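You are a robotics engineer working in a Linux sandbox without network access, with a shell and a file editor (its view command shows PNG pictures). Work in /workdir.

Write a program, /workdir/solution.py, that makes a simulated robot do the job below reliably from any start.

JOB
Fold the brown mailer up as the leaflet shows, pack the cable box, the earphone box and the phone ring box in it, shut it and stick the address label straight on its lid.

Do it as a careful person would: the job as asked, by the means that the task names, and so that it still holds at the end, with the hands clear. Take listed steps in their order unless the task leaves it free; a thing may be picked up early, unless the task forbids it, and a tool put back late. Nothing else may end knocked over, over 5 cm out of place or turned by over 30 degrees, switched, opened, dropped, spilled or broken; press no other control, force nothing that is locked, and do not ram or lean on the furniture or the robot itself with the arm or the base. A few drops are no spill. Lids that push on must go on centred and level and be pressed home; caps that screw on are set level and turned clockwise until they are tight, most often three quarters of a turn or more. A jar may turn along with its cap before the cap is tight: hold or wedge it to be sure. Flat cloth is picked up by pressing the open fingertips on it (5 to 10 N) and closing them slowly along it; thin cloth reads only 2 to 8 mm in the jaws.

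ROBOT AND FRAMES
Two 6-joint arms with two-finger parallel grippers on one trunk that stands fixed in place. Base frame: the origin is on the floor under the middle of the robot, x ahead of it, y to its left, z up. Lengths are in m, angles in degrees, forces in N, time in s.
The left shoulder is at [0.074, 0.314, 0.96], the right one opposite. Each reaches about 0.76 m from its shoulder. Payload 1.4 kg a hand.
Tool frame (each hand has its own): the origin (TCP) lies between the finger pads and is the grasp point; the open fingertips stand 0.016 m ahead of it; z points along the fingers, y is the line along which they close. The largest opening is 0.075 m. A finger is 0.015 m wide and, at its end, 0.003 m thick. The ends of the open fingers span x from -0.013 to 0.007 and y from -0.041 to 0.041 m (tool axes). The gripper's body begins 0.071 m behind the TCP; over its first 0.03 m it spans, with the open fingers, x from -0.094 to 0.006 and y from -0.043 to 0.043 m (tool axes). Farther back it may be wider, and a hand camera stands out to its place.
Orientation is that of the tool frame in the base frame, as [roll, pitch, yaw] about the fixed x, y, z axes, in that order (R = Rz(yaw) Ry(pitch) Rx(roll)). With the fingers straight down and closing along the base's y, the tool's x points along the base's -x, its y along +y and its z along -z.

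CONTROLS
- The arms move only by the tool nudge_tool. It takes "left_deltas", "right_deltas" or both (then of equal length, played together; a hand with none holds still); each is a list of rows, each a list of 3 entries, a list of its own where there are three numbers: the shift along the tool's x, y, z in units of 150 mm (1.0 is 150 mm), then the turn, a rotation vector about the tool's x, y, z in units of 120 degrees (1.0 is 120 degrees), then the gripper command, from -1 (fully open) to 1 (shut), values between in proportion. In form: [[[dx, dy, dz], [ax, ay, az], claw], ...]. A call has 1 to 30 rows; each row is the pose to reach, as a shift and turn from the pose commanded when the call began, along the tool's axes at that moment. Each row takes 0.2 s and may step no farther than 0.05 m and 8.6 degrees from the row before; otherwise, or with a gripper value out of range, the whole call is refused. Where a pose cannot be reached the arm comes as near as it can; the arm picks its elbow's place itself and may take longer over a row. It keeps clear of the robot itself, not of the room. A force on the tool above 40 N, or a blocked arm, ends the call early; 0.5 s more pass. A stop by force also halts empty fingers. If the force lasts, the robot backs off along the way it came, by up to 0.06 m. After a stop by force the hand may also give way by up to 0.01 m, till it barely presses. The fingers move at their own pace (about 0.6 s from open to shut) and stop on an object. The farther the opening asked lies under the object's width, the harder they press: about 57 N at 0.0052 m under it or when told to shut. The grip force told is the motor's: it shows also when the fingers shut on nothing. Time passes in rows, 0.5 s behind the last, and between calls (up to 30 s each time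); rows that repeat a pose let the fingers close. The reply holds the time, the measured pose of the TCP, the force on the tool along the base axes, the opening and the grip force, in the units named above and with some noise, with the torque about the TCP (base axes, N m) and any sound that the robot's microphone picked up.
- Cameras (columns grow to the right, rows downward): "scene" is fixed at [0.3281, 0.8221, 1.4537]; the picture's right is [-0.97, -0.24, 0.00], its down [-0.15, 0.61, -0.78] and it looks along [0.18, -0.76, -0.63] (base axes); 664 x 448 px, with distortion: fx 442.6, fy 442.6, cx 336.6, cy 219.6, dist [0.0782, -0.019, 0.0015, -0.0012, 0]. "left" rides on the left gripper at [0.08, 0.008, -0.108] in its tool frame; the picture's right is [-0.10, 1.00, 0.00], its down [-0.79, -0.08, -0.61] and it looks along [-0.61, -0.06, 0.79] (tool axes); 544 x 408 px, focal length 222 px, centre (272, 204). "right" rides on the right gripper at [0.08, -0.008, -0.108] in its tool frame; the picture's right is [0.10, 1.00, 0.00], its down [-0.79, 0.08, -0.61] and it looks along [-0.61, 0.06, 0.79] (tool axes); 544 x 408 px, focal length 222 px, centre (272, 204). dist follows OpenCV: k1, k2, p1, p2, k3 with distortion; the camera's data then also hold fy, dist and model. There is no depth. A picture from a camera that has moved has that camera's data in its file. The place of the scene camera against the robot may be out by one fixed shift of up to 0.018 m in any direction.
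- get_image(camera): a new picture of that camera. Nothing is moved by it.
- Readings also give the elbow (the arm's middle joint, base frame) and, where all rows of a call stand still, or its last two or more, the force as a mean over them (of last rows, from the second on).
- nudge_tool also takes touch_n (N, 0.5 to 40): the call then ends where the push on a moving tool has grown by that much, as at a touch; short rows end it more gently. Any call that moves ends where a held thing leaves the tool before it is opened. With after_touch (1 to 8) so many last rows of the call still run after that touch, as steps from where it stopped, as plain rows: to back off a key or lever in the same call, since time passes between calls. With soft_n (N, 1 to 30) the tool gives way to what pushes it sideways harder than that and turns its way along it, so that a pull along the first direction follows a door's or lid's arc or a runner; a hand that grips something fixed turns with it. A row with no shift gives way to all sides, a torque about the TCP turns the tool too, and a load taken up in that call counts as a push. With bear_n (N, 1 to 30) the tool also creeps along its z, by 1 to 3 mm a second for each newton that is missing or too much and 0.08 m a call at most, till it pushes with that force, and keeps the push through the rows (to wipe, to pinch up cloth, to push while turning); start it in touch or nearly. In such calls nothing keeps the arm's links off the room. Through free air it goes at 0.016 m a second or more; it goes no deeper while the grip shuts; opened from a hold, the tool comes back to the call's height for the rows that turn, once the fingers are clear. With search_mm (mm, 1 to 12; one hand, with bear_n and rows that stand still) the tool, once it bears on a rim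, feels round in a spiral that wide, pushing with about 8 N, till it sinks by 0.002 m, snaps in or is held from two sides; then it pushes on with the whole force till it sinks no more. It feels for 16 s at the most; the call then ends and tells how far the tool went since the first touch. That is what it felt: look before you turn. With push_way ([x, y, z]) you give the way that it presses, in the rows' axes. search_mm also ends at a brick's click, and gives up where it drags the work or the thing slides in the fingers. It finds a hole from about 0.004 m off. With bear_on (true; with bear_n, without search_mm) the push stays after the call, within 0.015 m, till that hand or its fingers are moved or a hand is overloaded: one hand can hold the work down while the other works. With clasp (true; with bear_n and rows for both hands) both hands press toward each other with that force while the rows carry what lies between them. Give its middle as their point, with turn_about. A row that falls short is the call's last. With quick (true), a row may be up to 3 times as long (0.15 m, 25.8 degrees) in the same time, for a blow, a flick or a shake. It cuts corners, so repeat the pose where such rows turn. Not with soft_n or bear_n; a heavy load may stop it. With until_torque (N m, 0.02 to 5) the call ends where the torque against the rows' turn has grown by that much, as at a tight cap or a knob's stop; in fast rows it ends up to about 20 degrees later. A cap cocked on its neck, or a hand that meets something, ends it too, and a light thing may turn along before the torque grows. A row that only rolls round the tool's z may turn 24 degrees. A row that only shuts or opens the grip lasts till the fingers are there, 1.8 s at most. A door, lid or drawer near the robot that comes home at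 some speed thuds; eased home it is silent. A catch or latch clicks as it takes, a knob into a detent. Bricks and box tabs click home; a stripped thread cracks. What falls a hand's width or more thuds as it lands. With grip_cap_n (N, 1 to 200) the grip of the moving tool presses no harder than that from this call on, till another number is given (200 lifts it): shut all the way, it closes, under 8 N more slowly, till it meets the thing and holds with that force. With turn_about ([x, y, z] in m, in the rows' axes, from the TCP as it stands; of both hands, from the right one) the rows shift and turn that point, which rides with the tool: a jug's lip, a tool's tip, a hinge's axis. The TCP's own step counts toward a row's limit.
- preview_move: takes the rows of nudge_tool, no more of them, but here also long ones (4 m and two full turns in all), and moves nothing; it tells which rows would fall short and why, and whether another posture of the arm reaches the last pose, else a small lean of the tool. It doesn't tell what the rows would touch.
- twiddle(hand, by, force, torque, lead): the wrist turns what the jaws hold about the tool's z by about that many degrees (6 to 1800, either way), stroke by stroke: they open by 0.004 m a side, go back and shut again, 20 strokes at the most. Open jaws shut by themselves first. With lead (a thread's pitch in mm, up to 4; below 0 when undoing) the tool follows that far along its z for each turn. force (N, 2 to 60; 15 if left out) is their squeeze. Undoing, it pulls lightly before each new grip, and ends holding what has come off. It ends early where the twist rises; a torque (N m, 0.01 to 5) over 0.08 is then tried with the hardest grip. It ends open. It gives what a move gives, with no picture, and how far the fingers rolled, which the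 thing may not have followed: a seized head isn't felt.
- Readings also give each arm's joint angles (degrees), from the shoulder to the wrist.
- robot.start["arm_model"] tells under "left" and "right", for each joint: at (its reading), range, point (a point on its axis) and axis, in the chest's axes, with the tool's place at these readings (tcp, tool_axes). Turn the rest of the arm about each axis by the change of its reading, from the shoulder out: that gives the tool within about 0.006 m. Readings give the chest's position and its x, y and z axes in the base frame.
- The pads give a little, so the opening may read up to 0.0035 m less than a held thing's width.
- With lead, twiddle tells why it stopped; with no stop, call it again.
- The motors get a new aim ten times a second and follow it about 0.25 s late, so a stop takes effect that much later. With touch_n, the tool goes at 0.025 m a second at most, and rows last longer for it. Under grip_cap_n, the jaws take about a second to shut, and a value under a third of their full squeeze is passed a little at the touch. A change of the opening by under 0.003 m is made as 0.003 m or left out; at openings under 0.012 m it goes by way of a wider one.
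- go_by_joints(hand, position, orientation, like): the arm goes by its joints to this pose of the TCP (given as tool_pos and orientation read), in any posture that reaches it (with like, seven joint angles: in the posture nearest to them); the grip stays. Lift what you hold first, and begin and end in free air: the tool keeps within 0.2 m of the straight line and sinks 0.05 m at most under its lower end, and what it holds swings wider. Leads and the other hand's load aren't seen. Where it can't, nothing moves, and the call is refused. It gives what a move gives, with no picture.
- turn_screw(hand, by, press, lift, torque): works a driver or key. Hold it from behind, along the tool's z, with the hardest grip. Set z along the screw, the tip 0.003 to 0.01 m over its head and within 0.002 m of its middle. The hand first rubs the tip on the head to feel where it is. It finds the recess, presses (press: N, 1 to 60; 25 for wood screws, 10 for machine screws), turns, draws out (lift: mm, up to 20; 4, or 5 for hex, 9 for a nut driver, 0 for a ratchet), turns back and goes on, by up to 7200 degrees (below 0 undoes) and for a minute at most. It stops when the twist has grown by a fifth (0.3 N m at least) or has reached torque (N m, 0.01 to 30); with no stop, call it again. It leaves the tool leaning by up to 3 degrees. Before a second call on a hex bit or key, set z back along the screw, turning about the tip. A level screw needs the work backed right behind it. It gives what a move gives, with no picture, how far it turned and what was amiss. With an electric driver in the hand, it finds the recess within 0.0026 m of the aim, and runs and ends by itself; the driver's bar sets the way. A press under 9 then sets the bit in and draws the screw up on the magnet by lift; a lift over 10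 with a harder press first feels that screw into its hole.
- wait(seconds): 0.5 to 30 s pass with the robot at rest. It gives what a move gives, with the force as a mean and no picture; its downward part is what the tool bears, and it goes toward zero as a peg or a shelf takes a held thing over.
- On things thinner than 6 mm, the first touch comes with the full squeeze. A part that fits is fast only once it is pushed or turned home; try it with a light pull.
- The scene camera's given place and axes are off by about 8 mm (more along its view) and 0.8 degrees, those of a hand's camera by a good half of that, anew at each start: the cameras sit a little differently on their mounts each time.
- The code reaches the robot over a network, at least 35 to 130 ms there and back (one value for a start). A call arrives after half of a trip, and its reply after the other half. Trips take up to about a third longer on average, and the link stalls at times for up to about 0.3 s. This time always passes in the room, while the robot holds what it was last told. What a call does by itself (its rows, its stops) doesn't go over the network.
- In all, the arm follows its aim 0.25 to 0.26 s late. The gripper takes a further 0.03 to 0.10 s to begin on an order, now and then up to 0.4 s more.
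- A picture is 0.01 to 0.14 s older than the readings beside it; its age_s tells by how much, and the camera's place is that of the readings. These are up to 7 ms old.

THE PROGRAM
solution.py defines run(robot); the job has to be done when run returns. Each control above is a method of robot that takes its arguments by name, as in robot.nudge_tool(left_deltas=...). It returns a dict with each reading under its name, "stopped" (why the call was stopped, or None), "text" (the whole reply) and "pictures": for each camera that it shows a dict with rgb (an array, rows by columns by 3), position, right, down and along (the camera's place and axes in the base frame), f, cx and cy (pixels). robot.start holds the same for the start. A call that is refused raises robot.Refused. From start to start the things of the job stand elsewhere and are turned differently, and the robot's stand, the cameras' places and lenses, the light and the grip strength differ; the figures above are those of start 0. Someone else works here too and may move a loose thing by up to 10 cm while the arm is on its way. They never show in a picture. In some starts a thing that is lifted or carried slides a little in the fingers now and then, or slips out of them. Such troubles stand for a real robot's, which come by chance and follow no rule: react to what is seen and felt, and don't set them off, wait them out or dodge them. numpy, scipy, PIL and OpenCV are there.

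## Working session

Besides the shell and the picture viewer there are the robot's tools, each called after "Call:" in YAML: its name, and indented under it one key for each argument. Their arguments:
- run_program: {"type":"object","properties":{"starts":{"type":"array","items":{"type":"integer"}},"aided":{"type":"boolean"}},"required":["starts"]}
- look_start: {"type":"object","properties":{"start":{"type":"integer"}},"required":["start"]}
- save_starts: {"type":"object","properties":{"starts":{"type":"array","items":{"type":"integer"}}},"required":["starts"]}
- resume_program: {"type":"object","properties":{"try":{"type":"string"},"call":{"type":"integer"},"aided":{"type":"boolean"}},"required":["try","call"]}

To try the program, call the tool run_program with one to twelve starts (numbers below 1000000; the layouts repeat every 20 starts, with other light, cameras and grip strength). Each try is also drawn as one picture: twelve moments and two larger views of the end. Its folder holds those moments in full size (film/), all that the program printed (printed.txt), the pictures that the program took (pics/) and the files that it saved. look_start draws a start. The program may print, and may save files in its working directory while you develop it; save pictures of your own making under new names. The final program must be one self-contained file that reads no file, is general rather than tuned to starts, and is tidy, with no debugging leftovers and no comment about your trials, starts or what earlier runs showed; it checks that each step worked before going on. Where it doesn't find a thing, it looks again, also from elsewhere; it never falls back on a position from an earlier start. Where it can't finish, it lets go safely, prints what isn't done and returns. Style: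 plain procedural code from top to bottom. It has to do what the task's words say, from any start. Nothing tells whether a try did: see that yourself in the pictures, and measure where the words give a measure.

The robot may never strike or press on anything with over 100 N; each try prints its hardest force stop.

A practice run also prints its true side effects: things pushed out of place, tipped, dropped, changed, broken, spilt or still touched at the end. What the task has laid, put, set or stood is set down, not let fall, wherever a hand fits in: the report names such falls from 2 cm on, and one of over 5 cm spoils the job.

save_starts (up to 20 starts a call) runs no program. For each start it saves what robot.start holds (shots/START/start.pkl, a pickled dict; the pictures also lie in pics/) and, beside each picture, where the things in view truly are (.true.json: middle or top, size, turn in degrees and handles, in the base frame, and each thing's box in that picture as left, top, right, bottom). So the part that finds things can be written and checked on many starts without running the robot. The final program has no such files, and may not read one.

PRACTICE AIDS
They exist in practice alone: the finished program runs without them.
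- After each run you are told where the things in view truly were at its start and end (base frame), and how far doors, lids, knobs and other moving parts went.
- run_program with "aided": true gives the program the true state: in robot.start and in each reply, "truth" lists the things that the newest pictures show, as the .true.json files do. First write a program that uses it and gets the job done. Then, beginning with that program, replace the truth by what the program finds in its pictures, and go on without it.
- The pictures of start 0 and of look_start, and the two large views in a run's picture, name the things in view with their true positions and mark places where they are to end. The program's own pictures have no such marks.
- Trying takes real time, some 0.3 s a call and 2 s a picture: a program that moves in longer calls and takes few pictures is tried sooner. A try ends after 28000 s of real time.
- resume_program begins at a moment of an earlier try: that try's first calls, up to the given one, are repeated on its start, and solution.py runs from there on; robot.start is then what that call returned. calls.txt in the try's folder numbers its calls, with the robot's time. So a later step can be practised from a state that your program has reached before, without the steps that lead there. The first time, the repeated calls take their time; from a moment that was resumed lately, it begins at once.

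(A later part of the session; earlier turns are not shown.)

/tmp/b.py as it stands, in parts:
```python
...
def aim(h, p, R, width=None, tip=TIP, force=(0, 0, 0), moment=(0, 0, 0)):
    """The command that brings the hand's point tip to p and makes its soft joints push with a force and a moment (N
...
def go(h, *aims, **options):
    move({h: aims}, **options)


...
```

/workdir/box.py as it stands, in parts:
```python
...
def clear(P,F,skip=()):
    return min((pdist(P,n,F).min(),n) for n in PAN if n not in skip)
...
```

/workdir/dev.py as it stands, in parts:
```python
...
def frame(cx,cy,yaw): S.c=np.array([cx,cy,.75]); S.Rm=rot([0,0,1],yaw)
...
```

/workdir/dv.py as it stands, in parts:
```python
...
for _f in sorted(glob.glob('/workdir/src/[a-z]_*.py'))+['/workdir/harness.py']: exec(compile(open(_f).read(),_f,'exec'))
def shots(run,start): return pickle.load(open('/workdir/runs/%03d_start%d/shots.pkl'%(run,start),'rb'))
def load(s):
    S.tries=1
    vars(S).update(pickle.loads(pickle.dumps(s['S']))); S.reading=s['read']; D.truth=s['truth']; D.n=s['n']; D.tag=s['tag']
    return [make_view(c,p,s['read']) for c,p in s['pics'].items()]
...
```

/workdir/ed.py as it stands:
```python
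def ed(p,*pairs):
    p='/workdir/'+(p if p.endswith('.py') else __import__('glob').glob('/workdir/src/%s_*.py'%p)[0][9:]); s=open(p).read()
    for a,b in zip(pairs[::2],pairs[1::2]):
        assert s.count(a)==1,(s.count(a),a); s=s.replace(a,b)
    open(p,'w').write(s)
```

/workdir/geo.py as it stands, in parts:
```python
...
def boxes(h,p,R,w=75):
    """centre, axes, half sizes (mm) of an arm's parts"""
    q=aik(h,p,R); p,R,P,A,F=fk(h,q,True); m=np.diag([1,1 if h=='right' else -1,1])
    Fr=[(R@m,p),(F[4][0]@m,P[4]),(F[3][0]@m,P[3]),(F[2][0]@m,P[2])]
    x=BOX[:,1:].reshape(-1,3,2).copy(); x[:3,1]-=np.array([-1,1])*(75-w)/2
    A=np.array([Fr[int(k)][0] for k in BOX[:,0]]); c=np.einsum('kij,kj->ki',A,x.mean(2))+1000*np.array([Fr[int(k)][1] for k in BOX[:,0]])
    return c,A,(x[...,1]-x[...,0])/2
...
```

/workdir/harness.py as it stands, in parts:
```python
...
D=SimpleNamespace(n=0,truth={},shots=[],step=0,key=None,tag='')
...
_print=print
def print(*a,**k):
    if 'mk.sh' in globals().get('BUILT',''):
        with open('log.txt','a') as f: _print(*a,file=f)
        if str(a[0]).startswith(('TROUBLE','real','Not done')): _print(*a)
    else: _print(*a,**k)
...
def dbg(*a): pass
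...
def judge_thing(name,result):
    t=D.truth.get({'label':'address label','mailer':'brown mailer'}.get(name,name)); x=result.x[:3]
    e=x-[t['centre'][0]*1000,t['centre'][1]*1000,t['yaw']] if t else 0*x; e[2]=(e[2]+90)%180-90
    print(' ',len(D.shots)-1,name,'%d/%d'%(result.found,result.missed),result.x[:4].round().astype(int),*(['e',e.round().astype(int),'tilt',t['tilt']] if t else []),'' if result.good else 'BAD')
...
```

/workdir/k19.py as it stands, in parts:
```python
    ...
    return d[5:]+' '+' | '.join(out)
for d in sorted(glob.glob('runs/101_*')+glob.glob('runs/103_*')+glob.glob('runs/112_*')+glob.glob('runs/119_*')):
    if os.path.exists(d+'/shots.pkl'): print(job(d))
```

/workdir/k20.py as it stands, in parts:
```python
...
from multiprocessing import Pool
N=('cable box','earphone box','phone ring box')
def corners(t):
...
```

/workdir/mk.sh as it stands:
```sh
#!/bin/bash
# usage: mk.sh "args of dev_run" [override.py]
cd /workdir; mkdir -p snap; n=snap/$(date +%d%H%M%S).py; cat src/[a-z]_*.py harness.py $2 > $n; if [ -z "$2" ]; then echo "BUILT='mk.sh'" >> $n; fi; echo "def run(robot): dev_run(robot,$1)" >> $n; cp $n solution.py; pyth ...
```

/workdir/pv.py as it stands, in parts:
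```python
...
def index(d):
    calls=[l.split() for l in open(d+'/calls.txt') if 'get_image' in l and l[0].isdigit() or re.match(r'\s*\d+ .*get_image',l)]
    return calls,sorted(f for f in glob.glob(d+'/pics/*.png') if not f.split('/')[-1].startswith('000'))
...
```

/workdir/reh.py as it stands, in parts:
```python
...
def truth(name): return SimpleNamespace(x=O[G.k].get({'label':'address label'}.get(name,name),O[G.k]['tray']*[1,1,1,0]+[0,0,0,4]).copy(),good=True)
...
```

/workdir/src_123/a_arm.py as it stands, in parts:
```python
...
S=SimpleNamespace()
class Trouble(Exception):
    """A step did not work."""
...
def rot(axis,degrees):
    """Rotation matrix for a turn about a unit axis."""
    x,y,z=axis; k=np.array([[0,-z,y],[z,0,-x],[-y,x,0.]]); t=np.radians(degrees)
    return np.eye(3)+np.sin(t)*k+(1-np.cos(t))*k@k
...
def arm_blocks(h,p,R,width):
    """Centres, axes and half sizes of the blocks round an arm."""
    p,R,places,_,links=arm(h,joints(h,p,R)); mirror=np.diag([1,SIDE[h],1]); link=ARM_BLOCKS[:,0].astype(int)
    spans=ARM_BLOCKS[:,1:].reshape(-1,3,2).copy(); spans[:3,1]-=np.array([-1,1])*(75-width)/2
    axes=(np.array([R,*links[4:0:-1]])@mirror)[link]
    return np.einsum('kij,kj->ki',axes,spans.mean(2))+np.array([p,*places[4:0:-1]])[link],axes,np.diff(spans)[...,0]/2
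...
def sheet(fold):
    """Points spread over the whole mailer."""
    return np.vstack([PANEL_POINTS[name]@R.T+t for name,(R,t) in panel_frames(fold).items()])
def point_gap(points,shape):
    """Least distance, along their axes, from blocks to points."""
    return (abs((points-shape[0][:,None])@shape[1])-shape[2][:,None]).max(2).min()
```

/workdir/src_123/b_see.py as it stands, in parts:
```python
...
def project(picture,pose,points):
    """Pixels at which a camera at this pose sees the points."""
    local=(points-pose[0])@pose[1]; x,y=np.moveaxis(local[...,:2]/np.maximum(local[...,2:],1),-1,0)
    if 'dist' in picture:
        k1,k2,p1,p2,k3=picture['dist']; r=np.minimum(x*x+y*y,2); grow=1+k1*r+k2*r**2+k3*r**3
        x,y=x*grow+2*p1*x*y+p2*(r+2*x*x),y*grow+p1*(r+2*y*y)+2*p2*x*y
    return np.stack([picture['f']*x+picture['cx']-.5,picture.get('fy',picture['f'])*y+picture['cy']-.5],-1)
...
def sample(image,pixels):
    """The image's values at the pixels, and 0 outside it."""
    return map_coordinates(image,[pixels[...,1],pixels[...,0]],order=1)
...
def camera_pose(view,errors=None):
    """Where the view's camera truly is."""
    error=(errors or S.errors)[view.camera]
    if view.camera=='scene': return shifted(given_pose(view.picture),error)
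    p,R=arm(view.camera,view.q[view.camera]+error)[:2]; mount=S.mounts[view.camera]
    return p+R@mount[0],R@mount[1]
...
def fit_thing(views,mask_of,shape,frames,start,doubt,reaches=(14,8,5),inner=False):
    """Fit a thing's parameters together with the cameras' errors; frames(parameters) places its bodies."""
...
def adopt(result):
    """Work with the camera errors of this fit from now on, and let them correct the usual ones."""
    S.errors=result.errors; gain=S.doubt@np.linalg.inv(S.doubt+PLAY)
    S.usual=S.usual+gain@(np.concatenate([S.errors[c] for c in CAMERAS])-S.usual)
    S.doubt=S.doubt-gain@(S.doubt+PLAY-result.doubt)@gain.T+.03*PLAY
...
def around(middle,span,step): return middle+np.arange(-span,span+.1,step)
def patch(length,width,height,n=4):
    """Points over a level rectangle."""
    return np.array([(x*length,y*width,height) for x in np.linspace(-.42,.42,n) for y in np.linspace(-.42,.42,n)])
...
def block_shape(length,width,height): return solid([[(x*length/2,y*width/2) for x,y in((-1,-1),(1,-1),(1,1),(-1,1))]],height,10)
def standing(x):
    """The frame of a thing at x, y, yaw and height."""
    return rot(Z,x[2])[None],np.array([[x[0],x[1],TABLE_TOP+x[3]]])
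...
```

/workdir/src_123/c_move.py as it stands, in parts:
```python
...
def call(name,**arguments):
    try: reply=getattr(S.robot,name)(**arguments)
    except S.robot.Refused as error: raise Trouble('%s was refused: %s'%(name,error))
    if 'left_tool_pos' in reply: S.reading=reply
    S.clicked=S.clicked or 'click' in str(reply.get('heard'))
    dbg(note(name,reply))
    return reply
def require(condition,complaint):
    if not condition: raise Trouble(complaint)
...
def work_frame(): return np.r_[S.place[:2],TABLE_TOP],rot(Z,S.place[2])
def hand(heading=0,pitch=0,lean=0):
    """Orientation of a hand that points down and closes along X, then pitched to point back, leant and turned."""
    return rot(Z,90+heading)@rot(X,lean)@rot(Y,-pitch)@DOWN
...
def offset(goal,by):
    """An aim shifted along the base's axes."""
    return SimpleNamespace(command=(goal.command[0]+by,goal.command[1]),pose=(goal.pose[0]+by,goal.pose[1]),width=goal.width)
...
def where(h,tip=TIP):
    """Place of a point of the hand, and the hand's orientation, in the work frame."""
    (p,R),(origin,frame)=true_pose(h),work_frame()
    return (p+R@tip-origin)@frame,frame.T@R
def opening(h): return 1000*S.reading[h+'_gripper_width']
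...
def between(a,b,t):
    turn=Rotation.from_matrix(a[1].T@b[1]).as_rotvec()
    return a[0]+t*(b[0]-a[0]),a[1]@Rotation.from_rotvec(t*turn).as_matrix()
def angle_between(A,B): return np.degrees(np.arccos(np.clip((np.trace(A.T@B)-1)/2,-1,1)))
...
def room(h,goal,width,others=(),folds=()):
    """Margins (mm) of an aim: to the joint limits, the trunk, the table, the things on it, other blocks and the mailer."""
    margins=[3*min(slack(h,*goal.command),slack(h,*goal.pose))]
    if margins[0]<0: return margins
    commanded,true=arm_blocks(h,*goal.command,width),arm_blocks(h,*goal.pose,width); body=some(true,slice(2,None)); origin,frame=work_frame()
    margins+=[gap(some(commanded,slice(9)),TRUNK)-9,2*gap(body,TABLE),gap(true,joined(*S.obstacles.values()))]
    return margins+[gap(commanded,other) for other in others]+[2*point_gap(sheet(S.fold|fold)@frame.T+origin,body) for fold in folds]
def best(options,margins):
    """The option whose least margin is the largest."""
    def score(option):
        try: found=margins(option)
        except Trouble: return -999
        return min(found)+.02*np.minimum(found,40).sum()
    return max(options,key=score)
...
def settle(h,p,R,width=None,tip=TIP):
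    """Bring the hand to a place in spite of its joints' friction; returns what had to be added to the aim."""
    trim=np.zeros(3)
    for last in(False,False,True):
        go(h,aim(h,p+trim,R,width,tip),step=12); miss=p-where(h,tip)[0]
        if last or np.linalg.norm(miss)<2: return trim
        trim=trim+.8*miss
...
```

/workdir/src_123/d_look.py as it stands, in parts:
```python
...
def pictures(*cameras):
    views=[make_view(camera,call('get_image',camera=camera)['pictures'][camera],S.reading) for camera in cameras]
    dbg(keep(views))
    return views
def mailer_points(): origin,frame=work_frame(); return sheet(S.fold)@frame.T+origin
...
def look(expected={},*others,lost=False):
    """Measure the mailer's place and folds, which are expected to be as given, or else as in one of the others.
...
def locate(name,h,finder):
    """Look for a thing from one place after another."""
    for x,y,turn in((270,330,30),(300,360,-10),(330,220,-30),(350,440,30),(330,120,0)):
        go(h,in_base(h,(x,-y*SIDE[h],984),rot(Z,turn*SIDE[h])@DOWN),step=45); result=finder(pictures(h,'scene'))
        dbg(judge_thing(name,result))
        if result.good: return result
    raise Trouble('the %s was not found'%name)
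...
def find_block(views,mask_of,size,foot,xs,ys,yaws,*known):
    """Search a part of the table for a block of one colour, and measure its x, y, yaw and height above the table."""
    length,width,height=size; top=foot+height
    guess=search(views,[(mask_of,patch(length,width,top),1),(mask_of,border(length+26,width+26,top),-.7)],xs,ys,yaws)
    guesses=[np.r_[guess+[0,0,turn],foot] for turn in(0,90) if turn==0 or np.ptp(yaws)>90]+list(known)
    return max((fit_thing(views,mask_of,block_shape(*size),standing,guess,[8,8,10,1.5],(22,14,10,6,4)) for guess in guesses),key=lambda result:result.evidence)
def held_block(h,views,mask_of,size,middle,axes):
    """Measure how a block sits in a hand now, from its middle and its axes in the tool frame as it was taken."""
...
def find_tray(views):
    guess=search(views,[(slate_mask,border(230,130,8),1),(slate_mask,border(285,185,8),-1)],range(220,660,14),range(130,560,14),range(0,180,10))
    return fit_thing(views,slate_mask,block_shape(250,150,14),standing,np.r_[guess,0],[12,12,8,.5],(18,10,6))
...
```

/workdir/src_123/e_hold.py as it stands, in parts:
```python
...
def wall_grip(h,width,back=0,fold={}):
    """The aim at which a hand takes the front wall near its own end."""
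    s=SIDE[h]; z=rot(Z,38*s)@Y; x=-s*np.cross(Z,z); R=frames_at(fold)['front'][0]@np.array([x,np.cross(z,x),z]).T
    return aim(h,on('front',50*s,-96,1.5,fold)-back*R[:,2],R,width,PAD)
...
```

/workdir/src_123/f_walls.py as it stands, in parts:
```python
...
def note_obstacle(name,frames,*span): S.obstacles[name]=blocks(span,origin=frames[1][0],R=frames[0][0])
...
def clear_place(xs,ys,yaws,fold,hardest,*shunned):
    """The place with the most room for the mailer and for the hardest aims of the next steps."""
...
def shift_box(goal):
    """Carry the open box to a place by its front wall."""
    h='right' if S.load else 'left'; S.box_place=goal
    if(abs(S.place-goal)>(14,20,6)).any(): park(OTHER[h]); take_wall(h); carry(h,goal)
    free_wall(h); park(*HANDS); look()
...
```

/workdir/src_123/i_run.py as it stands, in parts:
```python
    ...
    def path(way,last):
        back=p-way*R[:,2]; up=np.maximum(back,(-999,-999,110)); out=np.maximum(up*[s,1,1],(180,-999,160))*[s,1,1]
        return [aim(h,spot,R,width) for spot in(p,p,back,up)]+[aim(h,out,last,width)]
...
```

```bash
cd /workdir && cat > src/g_pack.py <<'E'
"## Packing"
"# Each box: its colour, its size, whether it is taken by its ends, how far ahead of the fingers its middle is, its place in the mailer and the hand's pitch there."
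ITEMS={'cable box':(blue_mask,(80,40,16),False,0,(-38,8),34),'earphone box':(white_mask,(62,42,17),True,7,(23,28),42),'phone ring box':(orange_mask,(50,40,16),True,3,(23,-11),24)}
def ready_box():
    """Stand the box where it can be packed, far enough from the tray for the hand to work there."""
    def hardest(): return [('left',aim('left',(23,y,8),hand(0,pitch),width)) for y,pitch,width in((-14,28,56),(12,42,68))]+[('left',wall_grip('left',50,back)) for back in(0,75)]
    centres,axes,halves=S.obstacles['tray']; S.loose=dict.fromkeys(ITEMS,S.tray)
    shift_box(clear_place((385,400),range(-80,80,10),(-90,-100,-110),{},hardest,(centres,axes,halves+[70,70,250])))
def find_box(views,name,near):
    """Note where a loose box is, looking near its last place or all over the left of the table."""
    last=S.loose[name]; area=[around(middle,108,9) for middle in last[:2]] if near else[range(190,700,9),range(-60,620,9)]
    result=find_block(views,*ITEMS[name][:2],4,*area,range(0,180,15),*[last]*near)
    result.good=result.good or result.found>max(11,result.missed); result.x[2]=last[2]+(result.x[2]-last[2]+90)%180-90
    if result.good: S.loose[name]=result.x
    return result
def find_boxes(views,name,near=False):
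    """Measure one box, and with it the tray and the other loose boxes."""
    tray=find_tray(views); results={other:find_box(views,other,near) for other in S.loose}
    if tray.good: S.tray=tray.x
    return results[name]
def stands(place):
    """The foot and the axes, in the work frame, of a thing at x, y, yaw and height."""
    (turn,),(foot,)=standing(place); origin,frame=work_frame()
    return (foot-origin)@frame,frame.T@turn
def packed_place(name):
    _,_,ends,_,spot,_=ITEMS[name]; origin,frame=work_frame()
    return np.r_[(origin+frame@[*spot,0])[:2],S.place[2]+90*(not ends),3]
def in_mailer(name): return (abs(stands(S.loose[name])[0][:2])<(85,50)).all()
def packing_ways(name):
    """The grips, as (turn from the box, pitch, lead of the box's middle), with which a box goes into its place."""
    _,_,ends,ahead,_,wanted=ITEMS[name]
    return [(turn-90*ends,pitch,ahead) for turn in(-90,90) for pitch in range(wanted-20,38,5)]
def all_ways(name):
    length,width,_=ITEMS[name][1]; turns={-90:length,90:length}|({0:width,180:width} if length<70 else{})
    return [(turn,pitch,k*(turns[turn]/2-12)) for turn in turns for pitch in(5,15,25,35) for k in(-1,0,1)]
def box_grip(name,place,way):
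    """A grip on a box at a place: the fingertips, the hand's orientation, the width held and the room beside it."""
    turn,pitch,ahead=way; foot,axes=stands(place); axes=axes@rot(Z,turn); p,R=foot+axes@[0,-ahead,6],axes@hand(0,pitch)
    things=[((244,144,14),S.tray)]+[(ITEMS[other][1],S.loose.get(other,packed_place(other))) for other in ITEMS if other!=name]
    points=[block_shape(*size).pieces[:,0]@stands(at)[1].T+stands(at)[0] for size,at in things]
    x,y,z=((np.vstack([sheet(S.fold),*points])-p)@R).T; width=ITEMS[name][1][turn%180>0]
    return SimpleNamespace(p=p,R=R,width=width,room=abs(y[(abs(x+6)<20)&(abs(z+21)<23)]).min(initial=99)-width/2)
def grip_opening(grip): return min(grip.width+np.clip(grip.room-4,8,24),75)
def grip_margins(name,place,way):
    h='left'; grip=box_grip(name,place,way); width=grip_opening(grip); card=mailer_points(); back=50*grip.R[:,2]
    aims=[aim(h,grip.p+up,grip.R) for up in(0*Z,30*Z-back,90*Z-back)]
    free=[min(*room(h,goal,width)[:2],point_gap(card,arm_blocks(h,*goal.pose,width))) for goal in aims]
    return free+[8*(grip.room-13),70-2*abs(way[1]-ITEMS[name][5])-2*max(abs(way[2])-7,0)]
def free_way(name,place,ways):
    """The best of these grips on a box at a place, and its least margin."""
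    way=best(ways,lambda way:grip_margins(name,place,way))
    try: return way,min(grip_margins(name,place,way))
    except Trouble: return way,-99
def grasp(name,ways):
    """Close the left hand on a box in one of these ways and return it, or return None if none is free."""
    h='left'
    for _ in range(4):
        last=S.loose[name]; way,margin=free_way(name,last,ways)
        dbg(print('   way',name,way,'margin %.0f'%margin,'room %.0f'%box_grip(name,last,way).room))
        if margin<0: return None
        grip=box_grip(name,last,way); high=aim(h,grip.p+30*Z-50*grip.R[:,2],grip.R,grip_opening(grip))
        go(h,offset(high,40*Z),high,step=40); go(h,aim(h,grip.p+30*Z,grip.R),step=20); result=find_boxes(pictures(h,'scene'),name,True)
        dbg(judge_thing(name,result))
        require(result.good or in_mailer(name),'the %s was not seen from close by'%name)
        if result.good: adopt(result)
        grip=box_grip(name,S.loose[name],way); p,R=grip.p,grip.R
        if np.linalg.norm((S.loose[name]-last)[:3])<10 and grip.room>10: break
        go(h,high,offset(high,40*Z))
    else: raise Trouble('the %s does not lie still'%name)
    trim=settle(h,p+20*Z,R,grip_opening(grip))*[1,1,0]; go(h,aim(h,p+trim,R),step=8); go(h,*[aim(h,p+trim,R,0)]*2,grip_cap_n=12)
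    require(-5<opening(h)-grip.width<1.5,'the %s is not between the fingers'%name)
    return way
def lift_box(grip):
    h='left'; way=[aim(h,grip.p+up,grip.R) for up in(0*Z,65*Z,80*Z-40*grip.R[:,2])]
    S.way_back[h]=way[::-1]; go(h,*way[1:],step=25); require(opening(h)>grip.width-6,'the box slipped out')
def set_aside(name):
    """Lay a box across the tray where there is most room, if it can be taken at all."""
    h='left'; way=grasp(name,all_ways(name))
    if not way: return False
    grip=box_grip(name,S.loose[name],way); lift_box(grip)
    def margins(place):
        apart=[np.linalg.norm((place-at)[:2])-48 for other,at in S.loose.items() if other!=name]
        turned=angle_between(grip.R,box_grip(name,place,way).R)
        return apart+grip_margins(name,place,way)+[free_way(name,place,packing_ways(name))[1],135-turned]
    place=best([S.tray+[*along*rot(Z,S.tray[2])[:2,0],turn,5] for along in range(-84,85,12) for turn in(-90,90)],margins)
    goal=box_grip(name,place,way); p,R=goal.p,goal.R
    dbg(print('   set aside',name,place,np.round(margins(place))))
    go(h,aim(h,p+80*Z-40*R[:,2],R),aim(h,p+25*Z,R),step=30); go(h,aim(h,p,R),step=8)
    require(opening(h)>grip.width-6,'the box slipped out'); S.loose[name]=place; S.way_back.clear()
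    go(h,*[aim(h,p+up,R,min(grip.width+10,75)) for up in(0*Z,0*Z,30*Z,80*Z-40*R[:,2])],step=20,grip_cap_n=200)
    return True
def pick(name):
    """Lift a box, making room for the fingers first if need be; returns its middle and its axes in the tool frame."""
    h='left'
    for _ in range(3):
        way=grasp(name,packing_ways(name))
        if way: break
        nearest=sorted(S.loose,key=lambda other:np.linalg.norm((S.loose[other]-S.loose[name])[:2]))[:1 if in_mailer(name) else 2]
        require(any(set_aside(other) for other in nearest),'the %s does not lie free'%name)
    else: raise Trouble('no room was made for the %s'%name)
    (tool,R),(foot,axes)=where(h,0*Z),stands(S.loose[name]); grip=box_grip(name,S.loose[name],way); lift_box(grip)
    return (foot+ITEMS[name][1][2]/2*Z-tool)@R*[1,0,1],R.T@axes
def pack(name):
    h='left'; mask,size,ends,_,(x,y),pitch=ITEMS[name]; width=size[not ends]
    R=hand(0,pitch,-4*np.sign(x)*(y>0)); side=aim(h,(-230,-30,130),hand(0,20))
    if not S.load or opening(h)<width-6:
        S.load=None; S.way_back.clear(); seen=False
        if name in S.tried:
            go(h,side,aim(h,(0,-15,125),hand(0,20),75),step=40); look(); packed=is_packed(name); S.loose[name]=np.r_[S.place,3]
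            seen=find_box(pictures(h,'scene'),name,True).good and in_mailer(name); go(h,side,step=40)
            if packed: del S.loose[name]; return
        S.tried.add(name)
        if not seen: locate(name,h,lambda views:find_boxes(views,name))
        S.load=pick(name)
    go(h,side,aim(h,(x,-30,125),R),step=40); require(opening(h)>width-6,'the %s slipped out'%name); look()
    middle,axes=held_block(h,pictures(h),mask,size,*S.load); p=np.array([x,y,4+abs(R@axes)[2]@size/2])
    go(h,aim(h,p+70*Z-10*Y,R,tip=middle),step=20); go(h,*[aim(h,p+step,R,tip=middle) for step in((0,-10,17),(0,-2,3),(0,0,0))],step=10)
    require(opening(h)>width-6,'the %s slipped out'%name); S.load=None; S.way_back.clear()
    go(h,*[aim(h,p+step,R,width+6,middle) for step in((0,0,0),(0,0,0),(0,0,20),(0,-30-y,110))],step=20,grip_cap_n=200); look()
    require(is_packed(name),'the %s does not lie in its place'%name); del S.loose[name]; go(h,side,step=40)
def is_packed(name):
    mask,size=ITEMS[name][:2]; wanted=packed_place(name)
    views=pictures('left','scene'); result=fit_thing(views,mask,block_shape(*size),standing,wanted,[5,5,6,1],(18,10,6))
    dbg(judge_thing(name,result))
    (turn,),(foot,)=standing(result.x); top=patch(*size,7)@turn.T+foot
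    shown=max((sample(mask(view),project(view.picture,camera_pose(view),top))>0).mean() for view in views)
    return result.found>=6 and shown>.2 and(abs(result.x-wanted)<(12,12,20,6)).all()
E
python3 - <<'E'
from ed import ed
ed('f',"    note_obstacle('tray',standing(locate('tray','left',find_tray).x),-127,127,-77,77,0,21)","    S.tray=locate('tray','left',find_tray).x; note_obstacle('tray',standing(S.tray),-127,127,-77,77,0,21)")
ed('i',"for tries in range(1,4):\n        S.tries=tries","for tries in range(1,6):\n        S.tries=min(tries,3)")
E
sed -n '98,136p' src/a_arm.py | cut -c1-250; cat > k21.py <<'E'
# nominal pick margins on the recorded looks
from dv import *
from multiprocessing import Pool
def job(d):
    sh=pickle.load(open(d+'/shots.pkl','rb')); out=[]; done=[]; t0=time.time()
    for i,s in enumerate(sh):
        if not s['tag'].startswith('locate<pick'): continue
        views=load(s); name=[n for n in ITEMS if n in S.tried][-1]
        if name in done: continue
        done.append(name); S.place=sh[[k for k in range(i) if sh[k]['tag'].startswith('look')][-1]+0]['S']['place'] if 0 else S.place
        if name=='cable box':
            c,a,hf=S.obstacles['tray']; tray=np.r_[c[0,:2],np.degrees(np.arctan2(a[0,1,0],a[0,0,0])),0]; loose=dict.fromkeys(ITEMS,tray)
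        S.tray=tray; S.loose={n:loose[n] for n in list(ITEMS)[list(ITEMS).index(name):]}
        r=find_boxes(views,name); way,m=free_way(name,S.loose[name],packing_ways(name)); room1=box_grip(name,S.loose[name],way).room
        loose=S.loose; tray=S.tray; last=S.loose[name]
        views=load(sh[i+1]); place=s['S']['place']; S.place=place; S.tray=tray; S.loose=loose
        r2=find_boxes(views,name,True); room2=box_grip(name,S.loose[name],way).room
        err=max(np.abs(S.loose[n][:2]-np.array(sh[i+1]['truth'][n]['centre'][:2])*1000-(S.loose[name][:2]-np.array(sh[i+1]['truth'][name]['centre'][:2])*1000)).max() for n in S.loose)
        out.append('%s%s p%d m%.0f r%.0f/%.0f e%.0f'%(name[0],'' if r.good and r2.good else 'BAD',way[1],m,room1,room2,err))
    return d[5:]+' '+' | '.join(out)+' %.0fs'%(time.time()-t0)
ds=[d for d in sorted(glob.glob('runs/101_*')+glob.glob('runs/103_*')+glob.glob('runs/112_*')) if os.path.exists(d+'/shots.pkl')]
with Pool(4) as p:
    for o in p.imap(job,ds): _print(o)
E
timeout 560 python3 k21.py
```

```text
def mailer_panels():
    """Each panel of the flat mailer: its parent, a point on its hinge, the way it folds up, and its outline."""
    def mirrored(*half): return [*half,*[(-x,y) for x,y in half[::-1]]]
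    panels={'base':(None,None,None,mirrored((88.3,-51.5),(88.3,51.5))),'front':('base',(0,-51.5),-X,mirrored((85,-51.5),(85,-109.5))),'back':('base',(0,51.5),X,mirrored((85,51.5),(85,109.3))),'lid':('back',(0,109.3),X,mirrored((77,109.3),(77,209))),'
    ear=[(85,108),(105.6,106),(131.3,91.8),(132.5,60.5),(128,54.5),(85,54.5)]
    wing=[(76.8,203),(126,186.6),(126.5,154.5),(112,135),(99,120.5),(86,113),(76.8,111.5)]
    for h,s in SIDE.items():
        for name,parent,hinge,outline in (('back ear','back',85,ear),('front ear','front',85,[(x,-y) for x,y in ear]),('outer','base',88.3,[(88.3,-53.2),(146.4,-53.2),(146.4,53.2),(88.3,53.2)]),('top',h+' outer',146.4,[(146.4,-49),(153.1,-49),(153.1,
            panels[h+' '+name]=(parent,(hinge*s,0),-s*Y,[(x*s,y) for x,y in outline])
    return panels
PANELS=mailer_panels()
HINGES=list(PANELS)[1:]
def panel_frames(fold):
    """Place of each panel at the given hinge angles; the base may also rock backward, roll to a side or be up."""
    rock,roll=rot(-X,fold.get('rock',0)),rot(Y,fold.get('roll',0))
    back,side=np.array([0,51.5,1.5]),np.array([88.3*np.sign(fold.get('roll',0)),0,1.5])
    frames={'base':(roll@rock,roll@(back-rock@back-side)+side+fold.get('up',0)*Z)}
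    for name in HINGES:
        parent,point,axis,_=PANELS[name]; turn,point=rot(axis,fold.get(name,0)),np.array([*point,1.5]); R,t=frames[parent]
        frames[name]=(R@turn,R@(point-turn@point)+t)
    return frames
def sides_of(outline):
    """Outward normals and offsets of a convex outline's sides."""
    corners=np.array(outline,float); normals=unit((np.roll(corners,-1,0)-corners)[:,::-1]*[1,-1])
    normals*=np.sign(((corners-corners.mean(0))*normals).sum(1))[:,None]
    return normals,(corners*normals).sum(1)
def outside(points,name):
    """How far points, in a panel's own frame, lie outside its outline."""
    normals,offsets=sides_of(PANELS[name][3])
    return (points[...,:2]@normals.T-offsets).max(-1)
def panel_points(name):
    corners=np.array(PANELS[name][3])
    grid=np.stack(np.meshgrid(*[np.linspace(a,b,int((b-a)/14)+2) for a,b in zip(corners.min(0),corners.max(0))]),-1).reshape(-1,2)
    points=np.vstack([grid[outside(grid,name)<.1],corners,(corners+np.roll(corners,1,0))/2])
    return np.c_[points,np.full(len(points),1.5)]
PANEL_POINTS={name:panel_points(name) for name in PANELS}
def sheet(fold):
    """Points spread over the whole mailer."""
    return np.vstack([PANEL_POINTS[name]@R.T+t for name,(R,t) in panel_frames(fold).items()])Traceback (most recent call last):
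  File "/workdir/k21.py", line 23, in <module>
    for o in p.imap(job,ds): _print(o)
                             ^^^^^^
NameError: name '_print' is not defined. Did you mean: 'print'?
```

```bash
cd /workdir && python3 - <<'E'
from ed import ed
ed('g',"""    points=[block_shape(*size).pieces[:,0]@stands(at)[1].T+stands(at)[0] for size,at in things]
    x,y,z=((np.vstack([sheet(S.fold),*points])-p)@R).T; width=ITEMS[name][1][turn%180>0]""",
"""    points=np.vstack([sheet(S.fold),*[outline(size,at) for size,at in things]])
    x,y,z=((points[points[:,2]>9]-p)@R).T; width=ITEMS[name][1][turn%180>0]""",
"def packed_place(name):","""def outline(size,place):
    foot,axes=stands(place)
    return block_shape(*size).pieces[:,0]@axes.T+foot
def packed_place(name):""")
E
grep -n "outline" src/*.py | grep -v "^src/g_" | cut -c1-60 | head -30; sed -i 's/outline(size/edge_points(size/g' src/g_pack.py; sed -i 's/_print(o)/print(o)/' k21.py; nproc; timeout 560 python3 k21.py
```

```text
src/a_arm.py:99:    """Each panel of the flat mailer: its pa
src/a_arm.py:105:        for name,parent,hinge,outline in ((
src/a_arm.py:106:            panels[h+' '+name]=(parent,(hin
src/a_arm.py:119:def sides_of(outline):
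src/a_arm.py:120:    """Outward normals and offsets of a con
src/a_arm.py:121:    corners=np.array(outline,float); normal
src/a_arm.py:125:    """How far points, in a panel's own fra
src/b_see.py:2:"# The outer and inner outline of an open fin
src/b_see.py:21:    """Pose of a hand's camera in its tool f
src/b_see.py:25:    points=np.array([np.array([np.interp(ste
src/b_see.py:49:def solid(outlines,height,piece=14):
src/b_see.py:52:    for k,outline in enumerate(outlines):
src/b_see.py:53:        normals,offsets=sides_of(outline); f
src/b_see.py:54:        planes.append(faces+[faces[0]]*(10-l
src/b_see.py:89:    outline=(left&left2&~right&~right2)|(rig
src/b_see.py:90:    keep=(outline|(inner&left&right&left2&ri
src/b_see.py:91:    seen,outline=seen[keep],outline[keep]; n
src/b_see.py:97:    strength=np.where(outline[:,None],step,s
src/b_see.py:102:    return SimpleNamespace(seen=seen,normal
src/b_see.py:106:    place(x) gives the bodies' frames and t
src/b_see.py:119:        offsets,weights,outline,noise=[np.c
src/b_see.py:129:    evidence=(np.log((likely.sum(1)+.03)/.1
src/b_see.py:131:    return SimpleNamespace(x=x,covariance=n
src/b_see.py:145:    """Whether the best fit to be had will 
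2
101_start22 c p29 m56 r21/24 e3 | e p37 m60 r35/34 e1 | p p24 m70 r42/40 e0 14s
101_start24 c p14 m2 r20/21 e9 | e p32 m50 r37/40 e5 12s
101_start25  0s
101_start27 c p34 m70 r22/24 e2 | e p37 m60 r30/40 e1 | p p24 m70 r35/42 e0 16s
101_start29 c p29 m60 r21/26 e1 | e p27 m40 r38/37 e1 | p p19 m60 r38/42 e0 13s
101_start31 c p34 m66 r26/26 e6 | e p37 m60 r40/35 e7 | p p19 m60 r46/44 e0 14s
101_start32 c p34 m70 r29/28 e3 | e p37 m60 r37/36 e4 | p p24 m70 r45/43 e0 16s
101_start33 c p29 m60 r23/25 e1 | e p37 m60 r36/37 e1 | p p24 m70 r41/40 e0 13s
101_start34 c p34 m70 r27/27 e5 | e p32 m46 r40/40 e3 | p p9 m31 r46/44 e0 16s
101_start36 c p24 m40 r18/21 e5 | eBAD p37 m60 r38/40 e2 | pBAD p24 m70 r44/45 e0 14s
101_start37 c p24 m49 r19/25 e4 | e p37 m60 r34/40 e1 | p p24 m70 r40/40 e0 13s
101_start39 c p29 m54 r21/26 e2 | e p37 m60 r30/32 e0 | p p24 m70 r38/40 e0 16s
103_start103 c p29 m37 r26/26 e1 | e p37 m60 r40/39 e1 | p p24 m70 r45/45 e0 14s
103_start114 c p34 m70 r26/27 e4 | e p32 m45 r40/39 e4 | p p9 m31 r45/44 e0 14s
103_start200 c p29 m60 r21/22 e2 | e p37 m60 r36/37 e1 | p p29 m60 r44/33 e0 15s
103_start202 c p19 m34 r17/21 e4 | eBAD p37 m60 r38/40 e4 | p p24 m70 r41/46 e0 15s
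103_start207  0s
103_start209  0s
103_start211 c p34 m65 r31/28 e5 | e p37 m60 r40/38 e0 | p p19 m60 r45/43 e0 16s
103_start212 c p34 m70 r28/22 e5 | e p37 m60 r21/33 e4 | p p24 m70 r42/41 e0 15s
103_start213 c p19 m-5 r12/16 e3 | e p37 m60 r40/34 e2 | p p24 m70 r44/45 e0 12s
103_start215 c p14 m7 r19/18 e5 | e p22 m-7 r39/39 e4 | p p24 m65 r46/44 e0 16s
103_start216 c p34 m55 r23/22 e6 | e p37 m60 r40/39 e3 | p p24 m70 r44/43 e0 16s
103_start219 c p29 m55 r24/25 e2 | e p37 m60 r36/36 e2 | p p24 m70 r44/43 e0 14s
112_start200 c p29 m60 r21/22 e2 | e p37 m60 r36/37 e1 | p p29 m60 r45/44 e0 13s
112_start207 c p34 m70 r24/23 e3 | e p37 m60 r38/40 e0 | p p24 m70 r38/43 e0 15s
112_start209 c p29 m60 r22/21 e4 | e p27 m36 r38/39 e3 | p p19 m60 r43/44 e0 15s
112_start216 c p34 m56 r23/22 e5 | e p37 m60 r40/40 e1 | p p24 m70 r44/43 e0 14s
112_start301 c p34 m70 r25/23 e2 | e p37 m60 r30/33 e2 | p p24 m70 r38/43 e0 16s
112_start304 c p14 m1 r20/24 e3 | e p32 m50 r37/40 e2 | p p24 m70 r42/46 e0 15s
112_start305 c p34 m70 r33/32 e1 | e p37 m60 r38/39 e1 | p p24 m70 r46/43 e0 16s
112_start306 c p14 m30 r22/18 e7 | e p37 m60 r37/38 e4 | p p24 m70 r43/44 e0 13s
112_start308 c p34 m70 r23/24 e5 | e p37 m60 r36/35 e3 | p p24 m70 r45/43 e0 16s
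112_start310 c p34 m70 r22/27 e2 | eBAD p37 m60 r28/29 e4 | p p34 m41 r29/39 e0 14s
112_start317 c p29 m57 r20/23 e3 | e p37 m60 r37/36 e1 | p p24 m70 r45/40 e0 11s
112_start318 c p29 m53 r26/28 e10 | e p27 m40 r24/36 e4 | p p24 m70 r42/40 e0 12s
```

```bash
cd /workdir && python3 - <<'E'
from ed import ed
ed('g',"((244,144,14),S.tray)","((256,156,14),S.tray)")
E
cat > k22.py <<'E'
from dv import *
sh=shots(103,215); s=[s for s in sh if s['tag'].startswith('locate<pick')][1]; load(s); print(S.place)
S.tray=np.array([308,213,167.,0]); name='earphone box'
for x in(311,290,270,255,243,225):
    S.loose={name:np.array([x,218,71.,4]),'phone ring box':np.array([383,195,83,4.])}
    for ways in packing_ways,all_ways:
        t=time.time(); way,m=free_way(name,S.loose[name],ways(name)); print(x,ways.__name__,way,np.round(grip_margins(name,S.loose[name],way)),'%.1fs'%(time.time()-t),end=' | ')
    print()
name='cable box'
for x in(235,220,205):
    S.loose={name:np.array([x,232,80.,4]),'phone ring box':np.array([383,195,83,4.]),'earphone box':np.array([308,213,72,4.])}
    for ways in packing_ways,all_ways:
        t=time.time(); way,m=free_way(name,S.loose[name],ways(name)); print(x,ways.__name__,way,np.round(grip_margins(name,S.loose[name],way)),'%.1fs'%(time.time()-t),end=' | ')
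    print()
E
python3 k22.py
```

```text
[ 401.7  -75.7 -108.9]
311 packing_ways (-180, 22, 7) [  8.   5.   4. 215.  30.] 0.1s | 311 all_ways (-90, 25, 0.0) [ 60.  46.  46. 134.  36.] 0.4s | 
290 packing_ways (-180, 22, 7) [-12. -16. -16. 253.  30.] 0.1s | 290 all_ways (90, 25, 0.0) [ 57.  41.  41. 310.  36.] 0.4s | 
270 packing_ways (-180, 22, 7) [-30. -36. -34. 240.  30.] 0.1s | 270 all_ways (90, 25, 0.0) [ 42.  43.  43. 446.  36.] 0.4s | 
255 packing_ways (-180, 22, 7) [-42. -52. -48. 218.  30.] 0.1s | 255 all_ways (90, 25, 0.0) [ 27.  44.  44. 324.  36.] 0.4s | 
243 packing_ways (-180, 22, 7) [-45. -64. -54. 195.  30.] 0.1s | 243 all_ways (-90, 15, 0.0) [ 18.  39.  51. 234.  16.] 0.4s | 
225 packing_ways (-180, 22, 7) [-63. -72. -55. 164.  30.] 0.1s | 225 all_ways (90, 35, 0.0) [ 7.  5.  5. 97. 56.] 0.4s | 
235 packing_ways (-90, 14, 0) [ 20.  34.  37. 149.  30.] 0.1s | 235 all_ways (-90, 15, 0.0) [ 20.  33.  33. 149.  32.] 0.2s | 
220 packing_ways (-90, 14, 0) [11. 25. 31. 31. 30.] 0.1s | 220 all_ways (-90, 5, 0.0) [13. 27. 33. 31. 12.] 0.2s | 
205 packing_ways (90, 14, 0) [-10.  22.  21. -79.  30.] 0.1s | 205 all_ways (-90, 25, 28.0) [-28. -43. -43. -67.  10.] 0.2s | 
```

```bash
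cd /workdir && python3 - <<'E'
from ed import ed
ed('g',"free=[min(*room(h,goal,width)[:2],point_gap","free=[min(*np.add(room(h,goal,width)[:2],(0,15)),point_gap")
E
cat > x2.py <<'E'
# forced drops along the carry
import random
DROPS=dict(DROPS_)
_go=go
def true_box(name):
    for c in('scene','left','right'): call('get_image',camera=c)
    t=D.truth[name]; p=(np.array(t['centre'])*1000-work_frame()[0])@work_frame()[1]; tr=D.truth['picking tray']
    q=(np.array(t['centre'])-tr['centre'])@rot(Z,tr['yaw'])*1000
    return 'mailer frame %s yaw %.0f tilt %.0f; tray frame %s%s'%(p.round(),(t['yaw']-S.place[2]+90)%180-90,t['tilt'],q[:2].round(),'' if t['t']>D.n-3 else ' (old)')
def go(h,*aims,**options):
    f=sys._getframe(1)
    if f.f_code.co_name=='pack' and S.load and options.get('step')==40 and len(aims)==2 and DROPS.get(f.f_locals['name']):
        name=f.f_locals['name']; t=DROPS[name].pop(0); a,b=([S.aims[h],*aims]*2)[int(t):int(t)+2]; u=t%1
        mid=SimpleNamespace(command=between(a.command,b.command,u),pose=between(a.pose,b.pose,u),width=None)
        _go(h,*aims[:int(t)],mid,**options); _go(h,*[SimpleNamespace(command=mid.command,pose=mid.pose,width=75)]*3); _go(h,SimpleNamespace(command=mid.command,pose=mid.pose,width=0))
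        print('   DROP',name,t,true_box(name)); return _go(h,*aims[int(t):],**options)
    _go(h,*aims,**options)
_restore=restore
def restore(robot):
    k=_restore(robot); c,a,hf=S.obstacles['tray']; S.tray=np.r_[c[0,:2],np.degrees(np.arctan2(a[0,1,0],a[0,0,0])),0]; S.loose=dict.fromkeys(list(ITEMS)[max(k-15,0):],S.tray)
    return k
STEPS=[(globals()[f.__name__],*a) for f,*a in STEPS]
E
cat > mx.sh <<'E'
#!/bin/bash
cd /workdir; (echo "DROPS_=$1"; cat x2.py) > x3.py; ./mk.sh ${2:-17},True x3.py
E
chmod +x mx.sh; grep -H "== 15" runs/112_*/log.txt runs/103_start215/log.txt | cut -c1-80; ./mx.sh "{'cable box':[.3,1.5,1.99],'earphone box':[.1,1.7],'phone ring box':[1.9]}"
```

```text
runs/112_start200/log.txt:== 15 pack cable box call 639 t 611
runs/112_start207/log.txt:== 15 pack cable box call 611 t 564
runs/112_start209/log.txt:== 15 pack cable box call 591 t 593
runs/112_start216/log.txt:== 15 pack cable box call 619 t 573
runs/112_start301/log.txt:== 15 pack cable box call 657 t 641
runs/112_start304/log.txt:== 15 pack cable box call 647 t 618
runs/112_start305/log.txt:== 15 pack cable box call 629 t 597
runs/112_start306/log.txt:== 15 pack cable box call 607 t 565
runs/112_start308/log.txt:== 15 pack cable box call 605 t 616
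runs/112_start310/log.txt:== 15 pack cable box call 609 t 571
runs/112_start317/log.txt:== 15 pack cable box call 605 t 610
runs/112_start318/log.txt:== 15 pack cable box call 655 t 626
runs/103_start215/log.txt:== 15 pack cable box call 537 t 567
```

Call:
resume_program:
  try: "112_start301"
  call: 657
  aided: true

```text
start 301: the program ran to its end; ended at 812 s after 216 calls; force stops 0; side effects: ob cable was dropped, not set down; cable box was let fall 10 cm into its place; picture: runs/126_start301/film.png
truly, at the start (base frame, m): brown mailer middle [0.418, 0.043, 0.751], turned -58.0 degrees; cable box middle [0.438, 0.452, 0.762], turned -22.0 degrees; brown mailer inside top [0.422, 0.045, 0.753], turned -58.0 degrees; earphone box middle [0.406, 0.381, 0.762], turned -30.0 degrees; phone ring box middle [0.373, 0.31, 0.762], turned -19.0 degrees; address label middle [0.454, -0.355, 0.825], turned -88.0 degrees; brown mailer left inner wall middle [0.323, 0.197, 0.751], turned to -0.0 degrees (shut 90.0, open 0.0); label feeder middle [0.498, -0.354, 0.787], turned -88.0 degrees; brown mailer left wall top middle [0.339, 0.17, 0.751], turned to -0.0 degrees (shut 90.0, open 0.0); brown mailer left outer wall middle [0.356, 0.143, 0.751], turned to -0.0 degrees (shut 90.0, open 0.0); picking tray middle [0.406, 0.381, 0.757], turned -25.0 degrees; brown mailer left back ear middle [0.429, 0.176, 0.751], turned to 0.0 degrees (shut 90.0, open 0.0); brown mailer left front ear middle [0.294, 0.092, 0.751], turned to -0.0 degrees (shut 90.0, open 0.0); brown mailer left lid wing middle [0.502, 0.21, 0.751], turned to 0.0 degrees (shut 90.0, open 0.0); right drawer of the table middle [0.448, -0.29, 0.655], slid to 0.0 (shut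 0.0, open 0.31); brown mailer back wall middle [0.487, 0.085, 0.751], turned to -0.0 degrees (shut 90.0, open 0.0)
truly, at the end (base frame, m): brown mailer middle [0.382, -0.06, 0.751], turned -89.0 degrees; cable box middle [0.389, -0.004, 0.761], turned -178.0 degrees; brown mailer inside top [0.386, -0.06, 0.753], turned -89.0 degrees; earphone box middle [0.406, 0.379, 0.762], turned -30.0 degrees; phone ring box middle [0.373, 0.31, 0.762], turned -19.0 degrees; address label middle [0.454, -0.355, 0.825], turned -88.0 degrees; brown mailer right lid wing middle [0.436, -0.157, 0.86], turned to -1.3 degrees (shut 90.0, open 0.0); brown mailer right wall top middle [0.384, -0.145, 0.81], turned to 90.3 degrees (shut 90.0, open 0.0); picking tray middle [0.406, 0.381, 0.757], turned -25.0 degrees; brown mailer right outer wall middle [0.384, -0.148, 0.781], turned to 89.5 degrees (shut 90.0, open 0.0); brown mailer right inner wall middle [0.384, -0.141, 0.781], turned to 89.0 degrees (shut 90.0, open 0.0); label feeder middle [0.498, -0.354, 0.787], turned -88.0 degrees; brown mailer tuck flap middle [0.433, -0.059, 0.935], turned to 0.9 degrees (shut 90.0, open 0.0); brown mailer lid middle [0.433, -0.059, 0.859], turned to -0.7 degrees (shut 90.0, open 0.0); brown mailer front wall middle [0.331, -0.061, 0.78], turned to 90.5 degrees (shut 90.0, open 0.0); brown mailer left lid wing middle [0.431, 0.039, 0.86], turned to 0.0 degrees (shut 90.0, open 0.0)
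truly, parts that move: brown mailer left inner wall turns from 90 (shut) to 0 (open) degrees: -0 at the start, -0 to 109.5 on the way, 91.2 at the end; brown mailer left wall top turns from 90 (shut) to 0 (open) degrees: -0 at the start, -0.1 to 90.4 on the way, 88 at the end; brown mailer left outer wall turns from 90 (shut) to 0 (open) degrees: -0 at the start, -5.1 to 90.8 on the way, 89.5 at the end; brown mailer left back ear turns from 90 (shut) to 0 (open) degrees: 0 at the start, -44.2 to 172 on the way, 89.5 at the end; brown mailer left front ear turns from 90 (shut) to 0 (open) degrees: -0 at the start, -0 to 172 on the way, 89.5 at the end; brown mailer left lid wing turns from 90 (shut) to 0 (open) degrees: 0 at the start, 0 to 0.1 on the way, 0 at the end; right drawer of the table slides from 0 (shut) to 310 (open) mm: 0 at the start, 0 to 0 on the way, 0 at the end; brown mailer back wall turns from 90 (shut) to 0 (open) degrees: -0 at the start, -0 to 162.1 on the way, 90.4 at the end
ped out.
   snag ['pack:965', 'require:372']
   peek 2 snag [377 -54 -89] z751 tilt 0
   sync [ 1. -1. -1.] [ 1. -1. -1.]
  3  122/0 [377 -54 -89] e [ 5 -1  0] front=91(+4) back=90(-2) ro=90(-0) rt=90(-5) ri=89(+7) 
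  4 pack 130/2 [377 -54 -89] e [ 6 -4  0] lo=89(-0) lt=88(-3) li=91(+5) 
  5 cable box 0/58 [391 -20   1   3] e [  -1 -396   16] tilt 0 BAD
  7 cable box 48/0 [405 362 -17   9] e [ 13 -14  -2] tilt 0 
   way cable box (-90, 34, 0) margin 67 room 21
  8 cable box 43/6 [403 366 -16  13] e [ 11 -10  -1] tilt 0 
   heard thud
   DROP cable box 1.5 mailer frame [-139.  -47.    8.] yaw -87 tilt 0; tray frame [  62. -303.]
pack, try 2: the cable box slipped out.
   snag ['pack:965', 'require:372']
   peek 9 snag [377 -54 -89] z751 tilt 0
   sync [1. 1. 2.] [-0. -0. -1.]
  12 cable box 0/58 [390 -21   1   3] e [  56 -101   -3] tilt 0 BAD
  14 cable box 39/0 [ 340   78 -177    4] e [ 6 -2 -1] tilt 0 
   way cable box (90, 24, 0) margin 2 room 29
  15 cable box 50/1 [ 343   74 -177    1] e [ 9 -6 -1] tilt 0 
   DROP cable box 1.99 mailer frame [-55.   7.  11.] yaw -89 tilt 180; tray frame [ 147. -356.]
pack, try 3: the cable box slipped out.
   snag ['pack:965', 'require:372']
   peek 16 snag [382 -60 -89] z751 tilt 0
   sync [ 3. -0. -0.] [-0. -0. -0.]
  17  113/1 [382 -60 -89] e [ 4 -3  0] 
  19 cable box 19/37 [396 -12   1   3] e [ 7 -8 -1] tilt 180 BAD
  21 cable box 0/0 [496 -33 -45   4] e [107 -29 -47] tilt 180 BAD
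  22 cable box 0/5 [208  -6 -45   4] e [-181   -2  -47] tilt 180 BAD
  23 cable box 13/43 [394  -7   1   4] e [ 5 -3 -1] tilt 180 BAD
  24 cable box 0/2 [ 505   39 -150    4] e [116  43  28] tilt 180 BAD
  25 cable box 9/47 [396 -14 -18   4] e [  7 -10 -20] tilt 180 BAD
pack, try 4: the cable box was not found.
   snag ['pack:963', 'locate:531']
   peek 26 snag [382 -60 -89] z751 tilt 0
   sync [-1.  2.  1.] [-1. -1. -1.]
  29 cable box 19/37 [395 -12   1   3] e [ 6 -8 -1] tilt 180 BAD
  31 cable box 0/0 [496 -33 -45   4] e [107 -29 -47] tilt 180 BAD
  32 cable box 0/2 [ 208    3 -135    4] e [-181    7   43] tilt 180 BAD
  33 cable box 13/43 [394  -8   1   4] e [ 5 -4 -1] tilt 180 BAD
  34 cable box 0/4 [ 505   39 -150    4] e [116  43  28] tilt 180 BAD
  35 cable box 14/42 [395  -6   1   4] e [ 6 -2 -1] tilt 180 BAD
pack, try 5: the cable box was not found.
   snag ['pack:963', 'locate:531']
   peek 36 snag [382 -60 -89] z751 tilt 0
TROUBLE 15 pack did not work ['attempt']
   sync [-3. -0. -1.] [-1. -0. -1.]
real 271 s, began 06:06:59
```

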